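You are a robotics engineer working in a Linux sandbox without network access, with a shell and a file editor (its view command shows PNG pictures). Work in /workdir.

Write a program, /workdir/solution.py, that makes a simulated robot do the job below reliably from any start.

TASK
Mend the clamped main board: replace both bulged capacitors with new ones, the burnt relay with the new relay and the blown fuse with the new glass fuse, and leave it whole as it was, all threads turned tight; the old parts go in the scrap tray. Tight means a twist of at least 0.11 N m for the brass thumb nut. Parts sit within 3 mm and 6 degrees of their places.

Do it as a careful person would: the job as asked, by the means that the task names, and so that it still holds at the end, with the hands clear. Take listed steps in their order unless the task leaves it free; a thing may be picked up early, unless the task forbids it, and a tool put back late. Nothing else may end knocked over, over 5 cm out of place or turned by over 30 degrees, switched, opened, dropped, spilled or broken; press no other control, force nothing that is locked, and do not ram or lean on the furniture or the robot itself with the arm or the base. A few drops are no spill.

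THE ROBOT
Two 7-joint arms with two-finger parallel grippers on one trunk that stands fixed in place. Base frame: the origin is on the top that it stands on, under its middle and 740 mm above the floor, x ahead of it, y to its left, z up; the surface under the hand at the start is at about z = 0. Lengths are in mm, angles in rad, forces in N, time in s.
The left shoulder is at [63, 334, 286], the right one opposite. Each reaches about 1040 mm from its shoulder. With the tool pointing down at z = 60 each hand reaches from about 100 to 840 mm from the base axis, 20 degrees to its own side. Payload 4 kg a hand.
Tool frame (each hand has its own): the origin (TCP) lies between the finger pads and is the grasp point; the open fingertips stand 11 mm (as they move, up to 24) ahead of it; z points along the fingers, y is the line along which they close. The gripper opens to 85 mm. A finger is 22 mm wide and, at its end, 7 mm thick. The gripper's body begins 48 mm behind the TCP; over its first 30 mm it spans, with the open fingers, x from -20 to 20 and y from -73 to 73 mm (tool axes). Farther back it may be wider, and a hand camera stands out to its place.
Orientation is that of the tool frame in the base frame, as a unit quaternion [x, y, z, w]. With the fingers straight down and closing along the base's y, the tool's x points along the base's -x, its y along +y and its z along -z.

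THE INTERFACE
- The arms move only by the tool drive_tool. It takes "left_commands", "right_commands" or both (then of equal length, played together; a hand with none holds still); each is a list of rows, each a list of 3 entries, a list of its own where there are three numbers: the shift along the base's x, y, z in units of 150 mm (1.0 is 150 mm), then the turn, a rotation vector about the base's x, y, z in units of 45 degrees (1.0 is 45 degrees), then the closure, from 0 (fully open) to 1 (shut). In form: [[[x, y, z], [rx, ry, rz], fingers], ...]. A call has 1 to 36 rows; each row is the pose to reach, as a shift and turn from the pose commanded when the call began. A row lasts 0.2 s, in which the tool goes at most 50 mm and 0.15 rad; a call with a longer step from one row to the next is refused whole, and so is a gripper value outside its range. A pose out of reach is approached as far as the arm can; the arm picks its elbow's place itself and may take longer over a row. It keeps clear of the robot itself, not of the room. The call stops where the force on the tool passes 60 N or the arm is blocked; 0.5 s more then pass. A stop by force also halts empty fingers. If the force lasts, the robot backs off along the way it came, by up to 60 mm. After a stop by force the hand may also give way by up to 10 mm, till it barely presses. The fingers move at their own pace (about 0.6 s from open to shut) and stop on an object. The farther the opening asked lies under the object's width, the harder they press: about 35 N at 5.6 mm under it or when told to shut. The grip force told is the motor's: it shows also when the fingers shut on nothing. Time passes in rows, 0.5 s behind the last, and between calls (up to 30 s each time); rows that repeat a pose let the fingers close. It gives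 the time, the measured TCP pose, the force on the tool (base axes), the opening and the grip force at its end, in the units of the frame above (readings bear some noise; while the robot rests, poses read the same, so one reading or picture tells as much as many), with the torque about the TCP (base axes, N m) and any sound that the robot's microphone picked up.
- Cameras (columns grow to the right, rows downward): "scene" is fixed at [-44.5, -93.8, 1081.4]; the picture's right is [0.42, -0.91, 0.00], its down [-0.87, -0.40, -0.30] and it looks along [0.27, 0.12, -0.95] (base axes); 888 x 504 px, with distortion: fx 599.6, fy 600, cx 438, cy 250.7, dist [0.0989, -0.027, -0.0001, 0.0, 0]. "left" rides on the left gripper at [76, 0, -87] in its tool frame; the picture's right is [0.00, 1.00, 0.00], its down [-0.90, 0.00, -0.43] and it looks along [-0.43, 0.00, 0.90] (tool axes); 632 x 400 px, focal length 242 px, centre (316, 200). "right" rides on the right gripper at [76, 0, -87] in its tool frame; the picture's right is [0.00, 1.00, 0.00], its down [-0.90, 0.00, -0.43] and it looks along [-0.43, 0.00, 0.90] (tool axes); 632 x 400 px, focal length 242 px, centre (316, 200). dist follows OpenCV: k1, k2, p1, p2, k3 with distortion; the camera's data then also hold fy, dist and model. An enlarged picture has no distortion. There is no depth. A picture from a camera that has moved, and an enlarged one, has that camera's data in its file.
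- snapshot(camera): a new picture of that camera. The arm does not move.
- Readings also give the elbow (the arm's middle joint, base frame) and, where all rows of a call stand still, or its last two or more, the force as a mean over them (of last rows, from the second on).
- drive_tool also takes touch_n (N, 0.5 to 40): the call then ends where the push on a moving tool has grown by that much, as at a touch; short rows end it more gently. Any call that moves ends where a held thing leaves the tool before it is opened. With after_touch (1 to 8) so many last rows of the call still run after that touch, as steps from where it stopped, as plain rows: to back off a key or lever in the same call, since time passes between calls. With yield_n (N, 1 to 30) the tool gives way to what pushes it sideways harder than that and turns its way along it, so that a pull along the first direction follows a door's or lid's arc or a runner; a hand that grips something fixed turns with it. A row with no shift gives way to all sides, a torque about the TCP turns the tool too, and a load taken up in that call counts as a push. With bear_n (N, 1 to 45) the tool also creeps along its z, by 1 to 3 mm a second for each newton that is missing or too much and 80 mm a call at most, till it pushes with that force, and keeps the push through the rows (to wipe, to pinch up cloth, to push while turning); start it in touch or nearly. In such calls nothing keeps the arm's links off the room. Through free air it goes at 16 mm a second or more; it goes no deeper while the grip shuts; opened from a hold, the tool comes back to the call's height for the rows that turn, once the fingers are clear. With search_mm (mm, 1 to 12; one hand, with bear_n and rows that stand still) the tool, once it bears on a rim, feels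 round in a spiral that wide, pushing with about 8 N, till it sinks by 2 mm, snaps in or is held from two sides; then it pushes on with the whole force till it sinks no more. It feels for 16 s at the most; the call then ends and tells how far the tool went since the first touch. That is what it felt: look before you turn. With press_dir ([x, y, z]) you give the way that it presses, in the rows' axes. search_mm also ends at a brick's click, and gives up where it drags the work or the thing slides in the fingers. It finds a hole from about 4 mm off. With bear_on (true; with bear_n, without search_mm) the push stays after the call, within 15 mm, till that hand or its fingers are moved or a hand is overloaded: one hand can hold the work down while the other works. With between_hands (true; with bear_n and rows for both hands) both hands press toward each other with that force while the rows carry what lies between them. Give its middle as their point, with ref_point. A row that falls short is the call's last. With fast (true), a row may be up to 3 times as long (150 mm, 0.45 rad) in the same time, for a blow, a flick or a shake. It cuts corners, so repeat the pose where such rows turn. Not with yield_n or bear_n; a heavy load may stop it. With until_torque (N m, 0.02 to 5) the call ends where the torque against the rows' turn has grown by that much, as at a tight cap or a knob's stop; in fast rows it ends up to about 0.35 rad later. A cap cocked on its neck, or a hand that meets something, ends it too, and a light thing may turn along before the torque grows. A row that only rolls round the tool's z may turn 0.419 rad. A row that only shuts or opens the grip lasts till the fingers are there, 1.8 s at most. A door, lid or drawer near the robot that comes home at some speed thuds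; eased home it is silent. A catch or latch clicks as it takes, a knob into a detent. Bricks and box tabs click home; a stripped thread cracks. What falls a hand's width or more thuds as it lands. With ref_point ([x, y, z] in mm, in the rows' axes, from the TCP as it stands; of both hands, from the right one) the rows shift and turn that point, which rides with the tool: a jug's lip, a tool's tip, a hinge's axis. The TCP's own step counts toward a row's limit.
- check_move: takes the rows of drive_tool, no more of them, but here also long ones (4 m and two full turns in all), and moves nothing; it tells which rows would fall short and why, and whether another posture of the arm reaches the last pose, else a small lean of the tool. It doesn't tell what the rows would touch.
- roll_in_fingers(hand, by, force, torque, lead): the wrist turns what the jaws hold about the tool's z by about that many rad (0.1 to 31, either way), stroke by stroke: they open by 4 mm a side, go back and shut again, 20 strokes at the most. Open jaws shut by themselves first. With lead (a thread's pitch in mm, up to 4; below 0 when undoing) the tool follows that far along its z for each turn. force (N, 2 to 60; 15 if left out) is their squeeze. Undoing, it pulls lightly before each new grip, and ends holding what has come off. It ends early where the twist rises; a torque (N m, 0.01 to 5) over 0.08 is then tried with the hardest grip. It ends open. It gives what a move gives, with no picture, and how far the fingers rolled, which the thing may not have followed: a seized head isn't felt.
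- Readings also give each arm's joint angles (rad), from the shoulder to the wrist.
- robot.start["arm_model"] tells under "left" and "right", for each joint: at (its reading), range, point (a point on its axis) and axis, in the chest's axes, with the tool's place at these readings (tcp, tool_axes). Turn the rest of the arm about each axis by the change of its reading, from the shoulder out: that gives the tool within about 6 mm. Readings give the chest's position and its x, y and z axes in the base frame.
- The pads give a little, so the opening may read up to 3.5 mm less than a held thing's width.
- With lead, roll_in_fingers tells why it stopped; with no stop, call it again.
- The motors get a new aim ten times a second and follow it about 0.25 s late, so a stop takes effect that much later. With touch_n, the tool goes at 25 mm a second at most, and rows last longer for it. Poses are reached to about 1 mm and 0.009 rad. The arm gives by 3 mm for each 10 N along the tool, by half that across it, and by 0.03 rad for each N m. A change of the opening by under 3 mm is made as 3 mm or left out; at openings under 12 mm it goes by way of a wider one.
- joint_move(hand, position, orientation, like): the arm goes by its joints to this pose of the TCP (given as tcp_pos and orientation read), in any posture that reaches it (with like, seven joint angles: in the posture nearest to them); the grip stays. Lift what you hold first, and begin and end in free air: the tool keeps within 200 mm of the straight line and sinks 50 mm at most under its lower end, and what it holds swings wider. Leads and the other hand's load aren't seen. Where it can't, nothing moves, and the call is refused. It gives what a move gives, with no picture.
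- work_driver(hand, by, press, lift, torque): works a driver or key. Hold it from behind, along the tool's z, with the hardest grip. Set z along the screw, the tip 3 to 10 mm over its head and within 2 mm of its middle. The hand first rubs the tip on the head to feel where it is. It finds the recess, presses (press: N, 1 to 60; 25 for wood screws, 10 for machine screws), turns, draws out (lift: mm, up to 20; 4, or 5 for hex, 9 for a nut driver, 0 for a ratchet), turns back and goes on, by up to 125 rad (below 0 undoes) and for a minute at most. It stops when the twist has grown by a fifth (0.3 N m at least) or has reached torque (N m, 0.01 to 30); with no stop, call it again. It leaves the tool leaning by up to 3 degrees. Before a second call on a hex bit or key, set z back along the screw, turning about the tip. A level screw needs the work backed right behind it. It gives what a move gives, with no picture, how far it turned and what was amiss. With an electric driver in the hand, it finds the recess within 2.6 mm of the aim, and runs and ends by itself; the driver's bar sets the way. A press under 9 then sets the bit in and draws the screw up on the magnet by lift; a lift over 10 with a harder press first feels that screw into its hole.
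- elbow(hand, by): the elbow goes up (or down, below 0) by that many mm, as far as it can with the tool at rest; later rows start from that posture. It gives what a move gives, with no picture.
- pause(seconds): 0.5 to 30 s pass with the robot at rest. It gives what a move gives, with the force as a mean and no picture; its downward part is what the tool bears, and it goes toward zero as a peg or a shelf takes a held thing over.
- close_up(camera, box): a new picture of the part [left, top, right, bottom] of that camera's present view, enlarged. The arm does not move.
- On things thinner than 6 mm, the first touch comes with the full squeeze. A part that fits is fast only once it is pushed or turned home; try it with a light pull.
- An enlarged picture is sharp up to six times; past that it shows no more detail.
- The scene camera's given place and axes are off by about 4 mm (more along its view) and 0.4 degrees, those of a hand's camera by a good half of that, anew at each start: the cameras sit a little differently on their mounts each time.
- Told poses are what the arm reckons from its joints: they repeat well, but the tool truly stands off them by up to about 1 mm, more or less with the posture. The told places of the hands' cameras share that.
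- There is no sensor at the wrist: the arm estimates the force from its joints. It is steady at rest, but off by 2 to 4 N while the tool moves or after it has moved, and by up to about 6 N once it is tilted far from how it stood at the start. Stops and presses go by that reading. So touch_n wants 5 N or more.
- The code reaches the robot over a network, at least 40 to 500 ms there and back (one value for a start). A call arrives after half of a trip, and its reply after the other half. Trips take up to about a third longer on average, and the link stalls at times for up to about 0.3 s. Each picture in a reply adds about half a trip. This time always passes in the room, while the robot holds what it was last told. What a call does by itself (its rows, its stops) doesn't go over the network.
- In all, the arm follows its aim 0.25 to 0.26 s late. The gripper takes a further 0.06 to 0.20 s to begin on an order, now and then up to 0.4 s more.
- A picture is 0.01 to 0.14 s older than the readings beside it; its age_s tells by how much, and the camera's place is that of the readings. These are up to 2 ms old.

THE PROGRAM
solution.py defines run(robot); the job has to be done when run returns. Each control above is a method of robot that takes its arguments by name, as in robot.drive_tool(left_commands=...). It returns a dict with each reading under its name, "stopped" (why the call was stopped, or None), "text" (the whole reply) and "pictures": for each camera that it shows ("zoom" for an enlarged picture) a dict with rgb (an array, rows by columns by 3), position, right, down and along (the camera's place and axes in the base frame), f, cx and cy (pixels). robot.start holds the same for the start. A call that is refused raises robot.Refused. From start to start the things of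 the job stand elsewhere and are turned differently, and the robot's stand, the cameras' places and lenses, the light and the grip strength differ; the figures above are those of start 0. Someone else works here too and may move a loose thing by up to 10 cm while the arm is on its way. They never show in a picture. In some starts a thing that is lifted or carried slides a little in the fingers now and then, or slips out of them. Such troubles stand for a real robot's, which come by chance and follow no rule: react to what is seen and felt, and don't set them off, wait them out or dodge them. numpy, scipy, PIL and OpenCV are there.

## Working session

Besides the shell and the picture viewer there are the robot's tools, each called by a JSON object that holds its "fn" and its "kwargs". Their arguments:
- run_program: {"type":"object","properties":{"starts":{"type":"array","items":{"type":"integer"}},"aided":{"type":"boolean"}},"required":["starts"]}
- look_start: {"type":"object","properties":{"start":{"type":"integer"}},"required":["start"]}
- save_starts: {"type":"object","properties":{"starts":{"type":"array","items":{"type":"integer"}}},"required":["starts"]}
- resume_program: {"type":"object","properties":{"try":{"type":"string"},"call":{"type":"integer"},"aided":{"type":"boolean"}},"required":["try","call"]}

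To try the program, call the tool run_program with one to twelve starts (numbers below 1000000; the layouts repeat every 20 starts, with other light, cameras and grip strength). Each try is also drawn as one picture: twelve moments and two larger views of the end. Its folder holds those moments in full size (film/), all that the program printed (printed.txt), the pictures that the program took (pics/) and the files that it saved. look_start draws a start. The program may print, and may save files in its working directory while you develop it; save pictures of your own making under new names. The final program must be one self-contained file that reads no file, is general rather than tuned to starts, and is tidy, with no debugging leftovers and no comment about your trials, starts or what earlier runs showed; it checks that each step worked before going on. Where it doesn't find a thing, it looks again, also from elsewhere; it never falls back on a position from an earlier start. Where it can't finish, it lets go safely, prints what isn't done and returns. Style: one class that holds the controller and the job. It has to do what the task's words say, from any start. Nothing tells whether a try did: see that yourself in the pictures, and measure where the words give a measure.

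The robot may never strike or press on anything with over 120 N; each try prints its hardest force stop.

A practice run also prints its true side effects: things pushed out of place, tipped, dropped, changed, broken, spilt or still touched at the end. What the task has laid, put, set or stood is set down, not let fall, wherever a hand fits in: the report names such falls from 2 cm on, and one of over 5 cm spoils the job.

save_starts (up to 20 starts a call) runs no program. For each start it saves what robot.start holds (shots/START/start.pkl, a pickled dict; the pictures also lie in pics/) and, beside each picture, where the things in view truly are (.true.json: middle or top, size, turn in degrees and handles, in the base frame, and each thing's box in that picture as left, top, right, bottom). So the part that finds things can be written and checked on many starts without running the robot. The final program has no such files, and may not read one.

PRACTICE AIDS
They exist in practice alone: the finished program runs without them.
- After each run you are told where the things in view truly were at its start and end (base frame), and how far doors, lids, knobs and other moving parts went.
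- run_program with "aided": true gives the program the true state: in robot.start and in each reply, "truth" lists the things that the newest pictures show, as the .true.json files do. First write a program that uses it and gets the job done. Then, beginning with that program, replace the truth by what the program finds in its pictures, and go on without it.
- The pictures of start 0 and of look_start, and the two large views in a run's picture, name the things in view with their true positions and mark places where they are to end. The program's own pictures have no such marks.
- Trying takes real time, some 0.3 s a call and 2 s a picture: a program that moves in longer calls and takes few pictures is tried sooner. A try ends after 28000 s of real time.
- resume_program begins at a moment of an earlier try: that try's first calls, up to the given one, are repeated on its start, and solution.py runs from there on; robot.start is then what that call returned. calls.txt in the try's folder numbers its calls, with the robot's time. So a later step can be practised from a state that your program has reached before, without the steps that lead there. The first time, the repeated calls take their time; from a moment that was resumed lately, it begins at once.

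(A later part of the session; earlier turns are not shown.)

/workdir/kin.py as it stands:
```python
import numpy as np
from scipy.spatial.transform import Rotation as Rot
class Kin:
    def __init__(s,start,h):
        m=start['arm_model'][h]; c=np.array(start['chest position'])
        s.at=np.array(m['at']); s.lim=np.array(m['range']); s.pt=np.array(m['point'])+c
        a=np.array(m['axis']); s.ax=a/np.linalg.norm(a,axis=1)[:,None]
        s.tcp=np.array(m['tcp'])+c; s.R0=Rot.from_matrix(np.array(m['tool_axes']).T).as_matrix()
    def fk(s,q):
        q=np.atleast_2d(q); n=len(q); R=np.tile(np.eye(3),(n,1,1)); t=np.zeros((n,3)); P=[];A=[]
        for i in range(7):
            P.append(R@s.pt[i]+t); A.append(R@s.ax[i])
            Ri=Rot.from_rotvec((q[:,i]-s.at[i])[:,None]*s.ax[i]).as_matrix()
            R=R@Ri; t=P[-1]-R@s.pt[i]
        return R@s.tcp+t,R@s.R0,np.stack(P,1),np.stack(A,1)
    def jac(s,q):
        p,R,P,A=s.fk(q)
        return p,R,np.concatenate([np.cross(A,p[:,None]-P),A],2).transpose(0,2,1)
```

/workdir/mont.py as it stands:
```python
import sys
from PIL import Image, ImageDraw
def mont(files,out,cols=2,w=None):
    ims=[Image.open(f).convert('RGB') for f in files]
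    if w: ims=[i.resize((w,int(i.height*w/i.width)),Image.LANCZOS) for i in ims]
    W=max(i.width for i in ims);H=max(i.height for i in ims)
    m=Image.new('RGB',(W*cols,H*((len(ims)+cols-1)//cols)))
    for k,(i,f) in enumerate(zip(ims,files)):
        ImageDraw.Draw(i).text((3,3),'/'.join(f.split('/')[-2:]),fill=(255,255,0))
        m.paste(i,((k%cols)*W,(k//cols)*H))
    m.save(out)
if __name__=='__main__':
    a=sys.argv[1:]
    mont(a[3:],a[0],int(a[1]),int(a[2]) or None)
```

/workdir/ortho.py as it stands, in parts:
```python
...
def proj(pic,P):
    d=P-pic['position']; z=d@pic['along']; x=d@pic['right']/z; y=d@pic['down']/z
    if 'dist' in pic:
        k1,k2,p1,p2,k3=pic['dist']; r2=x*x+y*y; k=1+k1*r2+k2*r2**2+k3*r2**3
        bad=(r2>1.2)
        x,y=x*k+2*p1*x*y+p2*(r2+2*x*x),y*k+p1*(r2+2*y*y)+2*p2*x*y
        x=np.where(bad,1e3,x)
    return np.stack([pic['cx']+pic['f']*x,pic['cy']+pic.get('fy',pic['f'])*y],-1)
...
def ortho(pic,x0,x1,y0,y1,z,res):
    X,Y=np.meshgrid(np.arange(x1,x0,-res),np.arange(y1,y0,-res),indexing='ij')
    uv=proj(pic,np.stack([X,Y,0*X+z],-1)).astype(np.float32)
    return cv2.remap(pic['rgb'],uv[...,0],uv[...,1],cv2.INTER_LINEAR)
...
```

{"fn": "run_program", "kwargs": {"starts": [0,20,40]}}

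```text
start 0: the program ran to its end; ended at 153 s after 23 calls; force stops 0; side effects: none; picture: runs/010_start0/film.png
truly, at the start (base frame, mm): shield cover middle [240.0, 30.0, 60.0], turned -90.0 degrees; filter capacitor middle [309.0, -311.0, 11.0], turned 36.0 degrees; filter capacitor middle [134.0, -269.0, 11.0], turned 42.0 degrees; relay middle [196.0, -131.0, 7.0], turned 106.0 degrees; glass fuse middle [194.0, -230.0, 31.0], turned -90.0 degrees; brass thumb nut middle [240.0, 119.0, 90.0], turned -90.0 degrees; brass thumb nut middle [240.0, -59.0, 90.0], turned -90.0 degrees; blown fuse middle [191.0, 30.0, 46.0], turned -90.0 degrees; scrap top [370.0, 280.0, 4.0], turned -90.0 degrees; main board leaflet middle [516.0, -33.0, 133.0], turned -98.0 degrees; lock ring middle [430.0, 465.0, 6.0], turned -90.0 degrees; television leaflet middle [578.0, 630.0, 133.0], turned -90.0 degrees; magnet sleeve middle [430.0, 540.0, 15.0], turned -90.0 degrees; scrap tray middle [370.0, 280.0, 14.0], turned -90.0 degrees; six-pole ring middle [285.0, 470.0, 21.0], turned -90.0 degrees; button board middle [361.0, 580.0, 28.0], turned -90.0 degrees
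truly, at the end (base frame, mm): shield cover middle [240.0, 30.0, 60.0], turned -90.0 degrees; filter capacitor middle [309.0, -311.0, 11.0], turned 36.0 degrees; filter capacitor middle [134.0, -269.0, 11.0], turned 42.0 degrees; relay middle [196.0, -131.0, 7.0], turned 106.0 degrees; glass fuse middle [194.0, -230.0, 31.0], turned -90.0 degrees; brass thumb nut middle [240.0, 119.0, 90.0], turned -90.0 degrees; brass thumb nut middle [240.0, -59.0, 91.0], turned -122.0 degrees; blown fuse middle [191.0, 30.0, 46.0], turned -90.0 degrees; scrap top [370.0, 280.0, 4.0], turned -90.0 degrees; main board leaflet middle [596.0, -52.0, 133.0], turned -90.0 degrees; lock ring middle [430.0, 465.0, 6.0], turned -90.0 degrees; scrap tray middle [370.0, 280.0, 14.0], turned -90.0 degrees; television leaflet middle [578.0, 630.0, 133.0], turned -90.0 degrees; magnet sleeve middle [430.0, 540.0, 15.0], turned -90.0 degrees; six-pole ring middle [285.0, 470.0, 21.0], turned -90.0 degrees; button board middle [361.0, 580.0, 28.0], turned -90.0 degrees
2, 0.176, 0.827, 0.005] 4.4
jm [ 0.56  0.28 -0.51  2.08  0.18  0.83  0.  ] [0.569, 0.274, -0.499, 2.082, 0.178, 0.827, 0.007] [[240. -59. 170.]] [240.1, -59.5, 169.8] dt 0.8 real 1.8 []
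spin right t 56.5 cmd [240.1 -59.5 169.8] at [239.8, -58.8, 170.4] F [-0.8, 1.9, -2.7] Tz 0.03 op 85.3 0.1 stop 
0.2 [0.202, 0.401, -1.007, 2.077, 0.438, 0.885, 1.73] 2.7
spin right t 59.1 cmd [240.1 -59.5 169.8] at [239.9, -59.3, 170.5] F [-0.8, 1.5, -0.9] Tz -0.08 op 85.3 0.0 stop 
0.2 [0.576, 0.269, -0.489, 2.084, 0.169, 0.826, 0.014] 2.7
jm [ 0.56  0.28 -0.51  2.08  0.18  0.83  0.  ] [0.576, 0.271, -0.49, 2.084, 0.171, 0.826, 0.016] [[240. -59. 170.]] [239.8, -59.5, 170.4] dt 0.9 real 1.7 []
spin right t 62.1 cmd [239.8 -59.5 170.4] at [240.4, -58.6, 169.6] F [-0.6, 1.2, -1.8] Tz -0.05 op 85.3 0.2 stop 
0.41 [0.028, 0.778, -1.529, 2.068, 0.853, 1.192, 1.244] 2.5
spin right t 64.1 cmd [239.8 -59.5 170.4] at [239.9, -58.6, 169.7] F [-1.9, -0.1, -2.2] Tz 0.03 op 85.3 0.0 stop 
0.41 [0.899, 0.236, -0.096, 2.094, 0.028, 0.812, 0.162] 2.3
jm [ 0.56  0.28 -0.51  2.08  0.18  0.83  0.  ] [0.565, 0.276, -0.503, 2.079, 0.175, 0.831, 0.012] [[240. -59. 170.]] [239.9, -58.8, 169.8] dt 1.9 real 2.0 []
jm [ 0.35  0.78 -0.36  1.63  0.35  0.8   2.28] [0.337, 0.78, -0.384, 1.632, 0.379, 0.806, 2.251] [[480. -59.  60.]] [479.7, -59.2, 60.6] dt 7.3 real 9.5 []
jm [ 0.85  0.59  1.71  2.13 -0.64  1.19 -1.99] [0.855, 0.597, 1.714, 2.133, -0.646, 1.187, -1.979] [[ 350. -420.  200.]] [349.9, -419.6, 199.9] dt 13.1 real 17.0 []
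jm [ 0.56  0.28 -0.51  2.08  0.18  0.83  1.96] [0.56, 0.274, -0.51, 2.08, 0.18, 0.827, 1.967] [[240. -59. 170.]] [240.0, -58.9, 170.6] dt 12.1 real 14.5 []
jm [ 0.63  0.41 -0.45  2.17  0.3   0.62 -2.9 ] [0.656, 0.405, -0.408, 2.173, 0.264, 0.616, -2.861] [[239.6 -59.4 107.8]] [239.7, -59.6, 107.8] dt 14.4 real 19.1 []
grip right t 116.5 cmd [239.7 -59.6 107.8] at [240.3, -59.5, 107.9] F [0.55, 1.24, -0.81] Tz -0.01 op 18.0 35.1 stop 
jm [ 0.66  0.4  -0.41  2.17  0.26  0.61  2.9 ] [0.62, 0.412, -0.463, 2.173, 0.307, 0.621, 2.848] [[239.9 -59.8 107.6]] [240.0, -59.4, 108.4] dt 17.2 real 49.3 []
 right t 133.7 cmd [240.  -59.4 108.4] at [240.0, -59.4, 108.4] F [1.2, 2.3, 4.4] Tz -0.1 op 18.0 34.8 stop 
grip right t 135.3 cmd [240.  -59.4 108.4] at [239.9, -59.4, 108.3] F [1.17, 1.95, 0.95] Tz -0.13 op 28.1 0.0 stop 
jm [ 0.62  0.41 -0.46  2.17  0.31  0.62 -2.9 ] [0.675, 0.4, -0.391, 2.176, 0.26, 0.611, -2.843] [[239.4 -59.7 108.1]] [239.5, -59.9, 107.9] dt 17.3 real 20.0 []

start 20: the program ran to its end; ended at 151 s after 23 calls; force stops 0; side effects: none; picture: runs/010_start20/film.png
truly, at the start (base frame, mm): shield cover middle [240.0, 30.0, 60.0], turned -90.0 degrees; filter capacitor middle [309.0, -311.0, 11.0], turned 36.0 degrees; filter capacitor middle [134.0, -269.0, 11.0], turned 42.0 degrees; relay middle [196.0, -131.0, 7.0], turned 106.0 degrees; glass fuse middle [194.0, -230.0, 31.0], turned -90.0 degrees; brass thumb nut middle [240.0, 119.0, 90.0], turned -90.0 degrees; brass thumb nut middle [240.0, -59.0, 90.0], turned -90.0 degrees; blown fuse middle [191.0, 30.0, 46.0], turned -90.0 degrees; scrap top [370.0, 280.0, 4.0], turned -90.0 degrees; main board leaflet middle [516.0, -33.0, 133.0], turned -98.0 degrees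; scrap tray middle [370.0, 280.0, 14.0], turned -90.0 degrees; lock ring middle [430.0, 465.0, 6.0], turned -90.0 degrees; six-pole ring middle [285.0, 470.0, 21.0], turned -90.0 degrees; four-pole ring middle [205.0, 470.0, 21.0], turned -90.0 degrees; magnet sleeve middle [430.0, 540.0, 15.0], turned -90.0 degrees; purity ring middle [285.0, 540.0, 21.0], turned -90.0 degrees
truly, at the end (base frame, mm): shield cover middle [240.0, 30.0, 60.0], turned -90.0 degrees; filter capacitor middle [309.0, -311.0, 11.0], turned 36.0 degrees; filter capacitor middle [134.0, -269.0, 11.0], turned 42.0 degrees; relay middle [196.0, -131.0, 7.0], turned 106.0 degrees; glass fuse middle [194.0, -230.0, 31.0], turned -90.0 degrees; brass thumb nut middle [240.0, 119.0, 90.0], turned -90.0 degrees; brass thumb nut middle [240.0, -59.0, 91.0], turned -122.0 degrees; blown fuse middle [191.0, 30.0, 46.0], turned -90.0 degrees; scrap top [370.0, 280.0, 4.0], turned -90.0 degrees; scrap tray middle [370.0, 280.0, 14.0], turned -90.0 degrees; main board leaflet middle [596.0, -54.0, 133.0], turned -90.0 degrees; lock ring middle [430.0, 465.0, 6.0], turned -90.0 degrees; six-pole ring middle [285.0, 470.0, 21.0], turned -90.0 degrees; four-pole ring middle [205.0, 470.0, 21.0], turned -90.0 degrees; magnet sleeve middle [430.0, 540.0, 15.0], turned -90.0 degrees; purity ring middle [285.0, 540.0, 21.0], turned -90.0 degrees
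827, 0.002] 4.6
jm [ 0.56  0.28 -0.51  2.08  0.18  0.83  0.  ] [0.565, 0.276, -0.504, 2.082, 0.18, 0.827, 0.005] [[240.  -58.9 170. ]] [239.8, -59.3, 169.9] dt 0.7 real 1.8 []
spin right t 56.1 cmd [239.8 -59.3 169.9] at [239.9, -59.2, 170.2] F [0.9, -1.5, -0.9] Tz -0.06 op 85.2 0.0 stop 
0.2 [0.204, 0.407, -1.009, 2.073, 0.445, 0.892, 1.717] 2.6
spin right t 58.8 cmd [239.8 -59.3 169.9] at [240.0, -58.8, 170.6] F [0.7, 1.0, -2.0] Tz -0.08 op 85.2 0.1 stop 
0.2 [0.579, 0.274, -0.49, 2.077, 0.176, 0.831, 0.002] 2.8
jm [ 0.56  0.28 -0.51  2.08  0.18  0.83  0.  ] [0.578, 0.274, -0.492, 2.077, 0.176, 0.831, 0.003] [[240.  -58.9 170. ]] [240.1, -58.8, 170.6] dt 0.7 real 1.8 []
spin right t 61.7 cmd [240.1 -58.8 170.6] at [239.9, -59.0, 170.2] F [0.6, 0.5, 0.7] Tz -0.01 op 85.2 0.0 stop 
0.41 [0.028, 0.782, -1.531, 2.066, 0.852, 1.196, 1.244] 2.3
spin right t 63.6 cmd [240.1 -58.8 170.6] at [239.5, -58.9, 169.9] F [-0.1, 0.6, -0.4] Tz -0.05 op 85.2 0.1 stop 
0.41 [0.894, 0.237, -0.103, 2.091, 0.031, 0.815, 0.161] 2.4
jm [ 0.56  0.28 -0.51  2.08  0.18  0.83  0.  ] [0.572, 0.272, -0.497, 2.084, 0.18, 0.826, 0.005] [[240.  -58.9 170. ]] [239.6, -59.4, 169.9] dt 1.8 real 1.9 []
jm [ 0.35  0.78 -0.36  1.63  0.35  0.8   2.28] [0.346, 0.778, -0.374, 1.63, 0.372, 0.806, 2.255] [[480. -59.  60.]] [479.8, -58.9, 60.7] dt 7.4 real 9.2 []
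jm [ 0.85  0.59  1.71  2.13 -0.64  1.18 -1.99] [0.85, 0.597, 1.707, 2.131, -0.642, 1.187, -1.981] [[ 350. -420.  200.]] [349.7, -420.5, 199.5] dt 13.0 real 15.0 []
jm [ 0.56  0.28 -0.51  2.08  0.18  0.83  1.96] [0.567, 0.276, -0.506, 2.079, 0.185, 0.831, 1.955] [[240. -59. 170.]] [240.1, -59.0, 170.3] dt 12.0 real 14.5 []
jm [ 0.63  0.41 -0.45  2.17  0.3   0.62 -2.9 ] [0.677, 0.398, -0.386, 2.18, 0.257, 0.604, -2.852] [[239.9 -59.6 108.3]] [240.2, -59.7, 108.1] dt 14.2 real 18.6 []
grip right t 115.5 cmd [240.2 -59.7 108.1] at [239.7, -59.8, 108.0] F [-0.26, 0.63, -1.26] Tz -0.03 op 18.0 45.3 stop 
jm [ 0.68  0.4  -0.38  2.18  0.26  0.6   2.9 ] [0.641, 0.405, -0.438, 2.176, 0.297, 0.614, 2.855] [[239.9 -59.7 108.2]] [239.6, -59.7, 108.5] dt 17.2 real 48.9 []
 right t 132.7 cmd [239.6 -59.7 108.5] at [239.6, -59.7, 108.5] F [0.0, 0.3, 2.5] Tz 0.0 op 18.0 45.0 stop 
grip right t 133.7 cmd [239.6 -59.7 108.5] at [239.6, -59.6, 108.5] F [-0.04, -0.05, 2.47] Tz 0.05 op 27.9 0.0 stop 
jm [ 0.64  0.4  -0.44  2.18  0.3   0.61 -2.9 ] [0.67, 0.398, -0.398, 2.175, 0.267, 0.613, -2.869] [[239.4 -58.9 108.6]] [240.0, -59.1, 109.2] dt 17.2 real 19.6 []

start 40: the program ran to its end; ended at 151 s after 23 calls; force stops 0; side effects: none; picture: runs/010_start40/film.png
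truly, at the start (base frame, mm): shield cover middle [240.0, 30.0, 60.0], turned -90.0 degrees; filter capacitor middle [309.0, -311.0, 11.0], turned 36.0 degrees; filter capacitor middle [134.0, -269.0, 11.0], turned 42.0 degrees; relay middle [196.0, -131.0, 7.0], turned 106.0 degrees; glass fuse middle [194.0, -230.0, 31.0], turned -90.0 degrees; brass thumb nut middle [240.0, 119.0, 90.0], turned -90.0 degrees; brass thumb nut middle [240.0, -59.0, 90.0], turned -90.0 degrees; blown fuse middle [191.0, 30.0, 46.0], turned -90.0 degrees; scrap top [370.0, 280.0, 4.0], turned -90.0 degrees; main board leaflet middle [516.0, -33.0, 133.0], turned -98.0 degrees; scrap tray middle [370.0, 280.0, 14.0], turned -90.0 degrees; lock ring middle [430.0, 465.0, 6.0], turned -90.0 degrees; six-pole ring middle [285.0, 470.0, 21.0], turned -90.0 degrees
truly, at the end (base frame, mm): shield cover middle [240.0, 30.0, 60.0], turned -90.0 degrees; filter capacitor middle [134.0, -269.0, 11.0], turned 42.0 degrees; relay middle [196.0, -131.0, 7.0], turned 106.0 degrees; glass fuse middle [194.0, -230.0, 31.0], turned -90.0 degrees; brass thumb nut middle [240.0, 119.0, 90.0], turned -90.0 degrees; brass thumb nut middle [240.0, -59.0, 91.0], turned -121.0 degrees; blown fuse middle [191.0, 30.0, 46.0], turned -90.0 degrees; scrap top [370.0, 280.0, 4.0], turned -90.0 degrees; main board leaflet middle [596.0, -54.0, 133.0], turned -90.0 degrees; scrap tray middle [370.0, 280.0, 14.0], turned -90.0 degrees; lock ring middle [430.0, 465.0, 6.0], turned -90.0 degrees; six-pole ring middle [285.0, 470.0, 21.0], turned -90.0 degrees
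, 0.826, 0.014] 4.7
jm [ 0.56  0.28 -0.51  2.08  0.18  0.83  0.  ] [0.56, 0.278, -0.508, 2.08, 0.175, 0.826, 0.016] [[240.  -58.9 170. ]] [239.9, -59.0, 169.4] dt 0.8 real 1.8 []
spin right t 56.2 cmd [239.9 -59.  169.4] at [240.2, -58.6, 169.4] F [-0.9, -0.7, -1.0] Tz 0.06 op 85.2 0.0 stop 
0.2 [0.206, 0.408, -1.009, 2.072, 0.447, 0.892, 1.716] 2.8
spin right t 58.9 cmd [239.9 -59.  169.4] at [239.9, -58.8, 169.5] F [-0.1, -1.3, -1.0] Tz 0.05 op 85.2 0.0 stop 
0.2 [0.576, 0.276, -0.494, 2.079, 0.175, 0.829, 0.003] 2.8
jm [ 0.56  0.28 -0.51  2.08  0.18  0.83  0.  ] [0.574, 0.276, -0.494, 2.08, 0.176, 0.827, 0.007] [[240.  -58.9 170. ]] [240.0, -58.8, 169.5] dt 0.8 real 1.7 []
spin right t 61.8 cmd [240.  -58.8 169.5] at [240.0, -58.7, 169.6] F [0.0, -1.5, -0.7] Tz 0.0 op 85.2 0.0 stop 
0.41 [0.033, 0.778, -1.527, 2.066, 0.853, 1.196, 1.25] 2.4
spin right t 63.8 cmd [240.  -58.8 169.5] at [239.7, -59.2, 170.3] F [-0.2, -0.5, -1.6] Tz -0.02 op 85.2 0.1 stop 
0.41 [0.895, 0.234, -0.099, 2.094, 0.028, 0.815, 0.169] 2.3
jm [ 0.56  0.28 -0.51  2.08  0.18  0.83  0.  ] [0.562, 0.274, -0.508, 2.082, 0.18, 0.826, 0.003] [[240.  -58.9 170. ]] [240.1, -59.0, 170.0] dt 1.8 real 2.2 []
jm [ 0.35  0.78 -0.36  1.63  0.35  0.8   2.28] [0.353, 0.775, -0.361, 1.635, 0.36, 0.798, 2.265] [[480. -59.  60.]] [479.8, -58.8, 60.8] dt 7.4 real 8.9 []
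jm [ 0.85  0.59  1.71  2.13 -0.64  1.19 -1.99] [0.85, 0.604, 1.714, 2.129, -0.648, 1.196, -1.979] [[ 350. -420.  200.]] [349.9, -420.0, 200.1] dt 13.1 real 15.7 []
jm [ 0.56  0.28 -0.51  2.08  0.18  0.83  1.96] [0.565, 0.278, -0.504, 2.077, 0.178, 0.833, 1.963] [[240. -59. 170.]] [240.2, -58.8, 170.0] dt 12.1 real 13.7 []
jm [ 0.64  0.41 -0.44  2.18  0.3   0.61 -2.9 ] [0.688, 0.398, -0.384, 2.18, 0.271, 0.607, -2.868] [[239.7 -59.2 108.1]] [239.8, -59.6, 108.0] dt 14.3 real 17.4 []
grip right t 115.5 cmd [239.8 -59.6 108. ] at [240.0, -59.6, 108.0] F [0.47, -0.32, -1.09] Tz 0.03 op 18.0 44.9 stop 
jm [ 0.68  0.4  -0.39  2.18  0.27  0.61  2.9 ] [0.635, 0.407, -0.449, 2.178, 0.311, 0.614, 2.857] [[240.  -59.4 107.9]] [240.0, -59.6, 108.3] dt 17.3 real 47.4 []
 right t 132.8 cmd [240.  -59.6 108.3] at [240.0, -59.6, 108.3] F [0.7, 0.2, 0.8] Tz 0.08 op 18.0 44.9 stop 
grip right t 133.8 cmd [240.  -59.6 108.3] at [240.0, -59.6, 108.3] F [0.03, -0.03, 0.78] Tz 0.1 op 28.0 0.0 stop 
jm [ 0.64  0.41 -0.45  2.18  0.31  0.61 -2.9 ] [0.672, 0.4, -0.407, 2.18, 0.288, 0.609, -2.876] [[239.6 -59.9 108. ]] [239.7, -59.8, 107.9] dt 17.2 real 20.6 []
```

```bash
cd /workdir; ls -d runs/01*; for r in runs/01*; do stat -c '%y %n' $r/solution.py $r/printed.txt; done; cat runs/010_start0/printed.txt | cut -c1-420
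```

```text
runs/010_start0
runs/010_start20
runs/010_start40
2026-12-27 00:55:19.856024170 +0000 runs/010_start0/solution.py
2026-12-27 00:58:56.461623507 +0000 runs/010_start0/printed.txt
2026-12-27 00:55:20.253623507 +0000 runs/010_start20/solution.py
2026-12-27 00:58:52.437623507 +0000 runs/010_start20/printed.txt
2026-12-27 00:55:20.639991153 +0000 runs/010_start40/solution.py
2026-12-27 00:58:51.365623507 +0000 runs/010_start40/printed.txt
jm [ 0.56  0.28 -0.51  2.08  0.18  0.83  1.96] [0.574, 0.272, -0.501, 2.084, 0.183, 0.824, 1.958] [[240. -59. 170.]] [239.6, -58.9, 169.6] dt 2.8 real 3.7 []
jm [ 0.56  0.28 -0.51  2.08  0.18  0.83 -2.9 ] [0.602, 0.267, -0.461, 2.086, 0.166, 0.82, -2.883] [[240. -59. 170.]] [239.9, -58.9, 169.6] dt 14.6 real 14.4 []
jm [ 0.56  0.28 -0.51  2.08  0.18  0.83  2.9 ] [0.501, 0.286, -0.585, 2.082, 0.209, 0.829, 2.871] [[240. -59. 170.]] [239.9, -58.8, 169.7] dt 17.4 real 19.0 []
jm [ 0.56  0.28 -0.51  2.08  0.18  0.83  0.  ] [0.583, 0.272, -0.478, 2.082, 0.164, 0.826, 0.024] [[240. -59. 170.]] [240.4, -59.3, 169.5] dt 9.1 real 10.6 []
spin right t 48.5 cmd [240.4 -59.3 169.5] at [240.3, -58.9, 169.2] F [-1.2, 1.8, 1.1] Tz -0.01 op 85.3 0.1 stop 
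0.1 [0.206, 0.408, -1.011, 2.073, 0.45, 0.89, 1.707] 6.1
spin right t 53.1 cmd [240.4 -59.3 169.5] at [240.0, -59.4, 170.0] F [-0.6, 3.3, 0.0] Tz -0.01 op 85.3 0.0 stop 
0.1 [0.571, 0.272, -0.499, 2.082, 0.176, 0.827, 0.005] 4.4
jm [ 0.56  0.28 -0.51  2.08  0.18  0.83  0.  ] [0.569, 0.274, -0.499, 2.082, 0.178, 0.827, 0.007] [[240. -59. 170.]] [240.1, -59.5, 169.8] dt 0.8 real 1.8 []
spin right t 56.5 cmd [240.1 -59.5 169.8] at [239.8, -58.8, 170.4] F [-0.8, 1.9, -2.7] Tz 0.03 op 85.3 0.1 stop 
0.2 [0.202, 0.401, -1.007, 2.077, 0.438, 0.885, 1.73] 2.7
spin right t 59.1 cmd [240.1 -59.5 169.8] at [239.9, -59.3, 170.5] F [-0.8, 1.5, -0.9] Tz -0.08 op 85.3 0.0 stop 
0.2 [0.576, 0.269, -0.489, 2.084, 0.169, 0.826, 0.014] 2.7
jm [ 0.56  0.28 -0.51  2.08  0.18  0.83  0.  ] [0.576, 0.271, -0.49, 2.084, 0.171, 0.826, 0.016] [[240. -59. 170.]] [239.8, -59.5, 170.4] dt 0.9 real 1.7 []
spin right t 62.1 cmd [239.8 -59.5 170.4] at [240.4, -58.6, 169.6] F [-0.6, 1.2, -1.8] Tz -0.05 op 85.3 0.2 stop 
0.41 [0.028, 0.778, -1.529, 2.068, 0.853, 1.192, 1.244] 2.5
spin right t 64.1 cmd [239.8 -59.5 170.4] at [239.9, -58.6, 169.7] F [-1.9, -0.1, -2.2] Tz 0.03 op 85.3 0.0 stop 
0.41 [0.899, 0.236, -0.096, 2.094, 0.028, 0.812, 0.162] 2.3
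jm [ 0.56  0.28 -0.51  2.08  0.18  0.83  0.  ] [0.565, 0.276, -0.503, 2.079, 0.175, 0.831, 0.012] [[240. -59. 170.]] [239.9, -58.8, 169.8] dt 1.9 real 2.0 []
jm [ 0.35  0.78 -0.36  1.63  0.35  0.8   2.28] [0.337, 0.78, -0.384, 1.632, 0.379, 0.806, 2.251] [[480. -59.  60.]] [479.7, -59.2, 60.6] dt 7.3 real 9.5 []
jm [ 0.85  0.59  1.71  2.13 -0.64  1.19 -1.99] [0.855, 0.597, 1.714, 2.133, -0.646, 1.187, -1.979] [[ 350. -420.  200.]] [349.9, -419.6, 199.9] dt 13.1 real 17.0 []
jm [ 0.56  0.28 -0.51  2.08  0.18  0.83  1.96] [0.56, 0.274, -0.51, 2.08, 0.18, 0.827, 1.967] [[240. -59. 170.]] [240.0, -58.9, 170.6] dt 12.1 real 14.5 []
jm [ 0.63  0.41 -0.45  2.17  0.3   0.62 -2.9 ] [0.656, 0.405, -0.408, 2.173, 0.264, 0.616, -2.861] [[239.6 -59.4 107.8]] [239.7, -59.6, 107.8] dt 14.4 real 19.1 []
grip right t 116.5 cmd [239.7 -59.6 107.8] at [240.3, -59.5, 107.9] F [0.55, 1.24, -0.81] Tz -0.01 op 18.0 35.1 stop 
jm [ 0.66  0.4  -0.41  2.17  0.26  0.61  2.9 ] [0.62, 0.412, -0.463, 2.173, 0.307, 0.621, 2.848] [[239.9 -59.8 107.6]] [240.0, -59.4, 108.4] dt 17.2 real 49.3 []
 right t 133.7 cmd [240.  -59.4 108.4] at [240.0, -59.4, 108.4] F [1.2, 2.3, 4.4] Tz -0.1 op 18.0 34.8 stop 
grip right t 135.3 cmd [240.  -59.4 108.4] at [239.9, -59.4, 108.3] F [1.17, 1.95, 0.95] Tz -0.13 op 28.1 0.0 stop 
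jm [ 0.62  0.41 -0.46  2.17  0.31  0.62 -2.9 ] [0.675, 0.4, -0.391, 2.176, 0.26, 0.611, -2.843] [[239.4 -59.7 108.1]] [239.5, -59.9, 107.9] dt 17.3 real 20.0 []
```

```bash
cd /workdir
cat > t2.py <<'E'
import pickle,numpy as np
from kin import *
d=pickle.load(open('shots/0/start.pkl','rb')); k=Kin(d,'right')
def sim(q,tw,W=np.ones(7)):
    q=np.array(q)
    for i in range(200):
        J=k.jac(q)[2][0]; q=q+W*(np.linalg.pinv(J*W)@np.array(tw)/200)
    return q.round(3)
print(sim([0.583,0.272,-0.478,2.082,0.164,0.826,0.024],[0,0,0,0,0,2]),[0.206,0.408,-1.011,2.073,0.45,0.89,1.707])
q0=d['right_joint angles']
print(sim(q0,[300-452.1,30+83.5,230-321.8,0,0,0]),[0.649,0.412,-0.473,1.651,0.204,1.129,1.967])
print(sim(sim(q0,[240-452.1,-59+83.5,140-321.8,0,0,0]),[0,0,-34,0,0,0]),[0.642,0.414,-0.436,2.175,0.298,0.609,1.848])
E
python3 t2.py; python3 mont.py v/b.png 2 0 runs/002_start0/mast.png runs/010_start0/film/$(ls runs/010_start0/film | sed -n 6p); ls runs/010_start0/film
```

```text
[ 0.228  0.396 -0.977  2.072  0.428  0.889  1.734] [0.206, 0.408, -1.011, 2.073, 0.45, 0.89, 1.707]
[ 0.656  0.407 -0.457  1.652  0.195  1.128  1.975] [0.649, 0.412, -0.473, 1.651, 0.204, 1.129, 1.967]
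[ 0.659  0.405 -0.411  2.18   0.281  0.605  1.868] [0.642, 0.414, -0.436, 2.175, 0.298, 0.609, 1.848]
00_0s.png
01_17s.png
02_35s.png
03_53s.png
04_59s.png
05_66s.png
06_73s.png
07_86s.png
08_99s.png
09_134s.png
10_153s.png
11_153s.png
```

View /workdir/v/b.png

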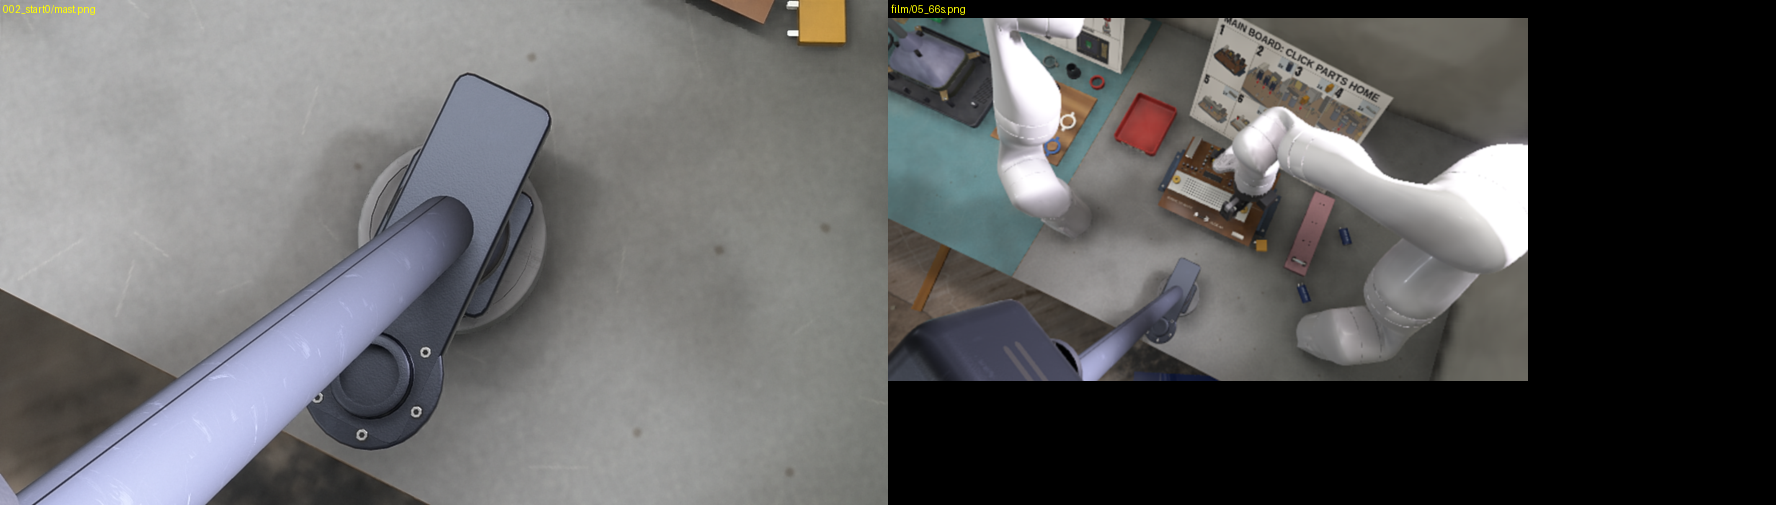

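```bash
cd /workdir; cat >> ortho.py <<'E'
def load(n):
    d={k:(np.array(v) if isinstance(v,list) else v) for k,v in json.load(open(n+'.json')).items()}
    d['rgb']=cv2.imread(n+'.png')[...,::-1].copy(); return d
def gridview(pic,c,x0,x1,y0,y1,z,res,step):
    im=ortho(pic,c[0]+x0,c[0]+x1,c[1]+y0,c[1]+y1,z,res).copy(); o=im.copy()
    for k in range(-(-x0//step)*step,x1,step):
        r=int((x1-k)/res); cv2.line(o,(0,r),(im.shape[1],r),(0,255,255),1); cv2.putText(im,str(k),(0,r),0,.4,(255,255,0))
    for k in range(-(-y0//step)*step,y1,step):
        r=int((y1-k)/res); cv2.line(o,(r,0),(r,im.shape[0]),(0,255,255),1); cv2.putText(im,str(k),(r,10),0,.4,(255,255,0))
    return cv2.addWeighted(im,.75,o,.25,0)
def ray(pic,uv):
    d=pic['along']+pic['right']*(uv[0]-pic['cx'])/pic['f']+pic['down']*(uv[1]-pic['cy'])/pic['f']; return d/np.linalg.norm(d)
def tri(*obs):
    A=np.zeros((3,3));b=np.zeros(3)
    for pic,uv in obs:
        d=ray(pic,uv); M=np.eye(3)-np.outer(d,d); A+=M; b+=M@pic['position']
    return np.linalg.solve(A,b)
E
cat > t3.py <<'E'
from ortho import *
from scipy.optimize import least_squares
obs={0:(280,480),3:(880,115),5:(870,10),12:(840,10),4:(0,446),13:(880,155),1:(700,500)}
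pics={s:pickle.load(open(f'shots/{s}/start.pkl','rb'))['pictures']['scene'] for s in obs}
r=least_squares(lambda v:np.concatenate([proj(pics[s],np.array([v[0]*v[1+i],0,104+v[1+i]]))-uv for i,(s,uv) in enumerate(obs.items())]),[-.2]+[300]*7); print(r.x.round(2),np.abs(r.fun).max())
o0=load('runs/005_start0/o0'); r1=load('runs/002_start0/r1'); r2=load('runs/002_start0/r2'); c2=load('runs/005_start0/c2')
c=np.array([240,30,0])
print('flyback knob',tri((o0,(197,263)),(r1,(226,218)),(r2,(529,310)))-c)
print('heatsink corner',tri((o0,(258,279)),(r1,(268,232)),(r2,(569,321)))-c)
print('tuner top corner',tri((r1,(396,179)),(c2,(436,35)))-c)
print('trafo',tri((r1,(325,199)),(c2,(456,178)))-c)
cv2.imwrite('v/a.png',np.hstack([gridview(r1,c,-100,220,-180,180,36,.42,20),gridview(r2,c,-100,220,-330,-100,20,.42,20)])[...,::-1])
E
python3 t3.py
```

```text
[-2.5000e-01  4.8752e+02  4.4741e+02  5.3469e+02  6.0840e+02  5.6617e+02
  4.3409e+02  3.8276e+02] 11.430031313470408
flyback knob [110.37067671 -97.56421383  95.6021503 ]
heatsink corner [131.24561583 -52.72857232  90.46124614]
tuner top corner [109.25323181 115.18626655 -14.85216686]
trafo [102.86313407   9.92964127  74.12210593]
```

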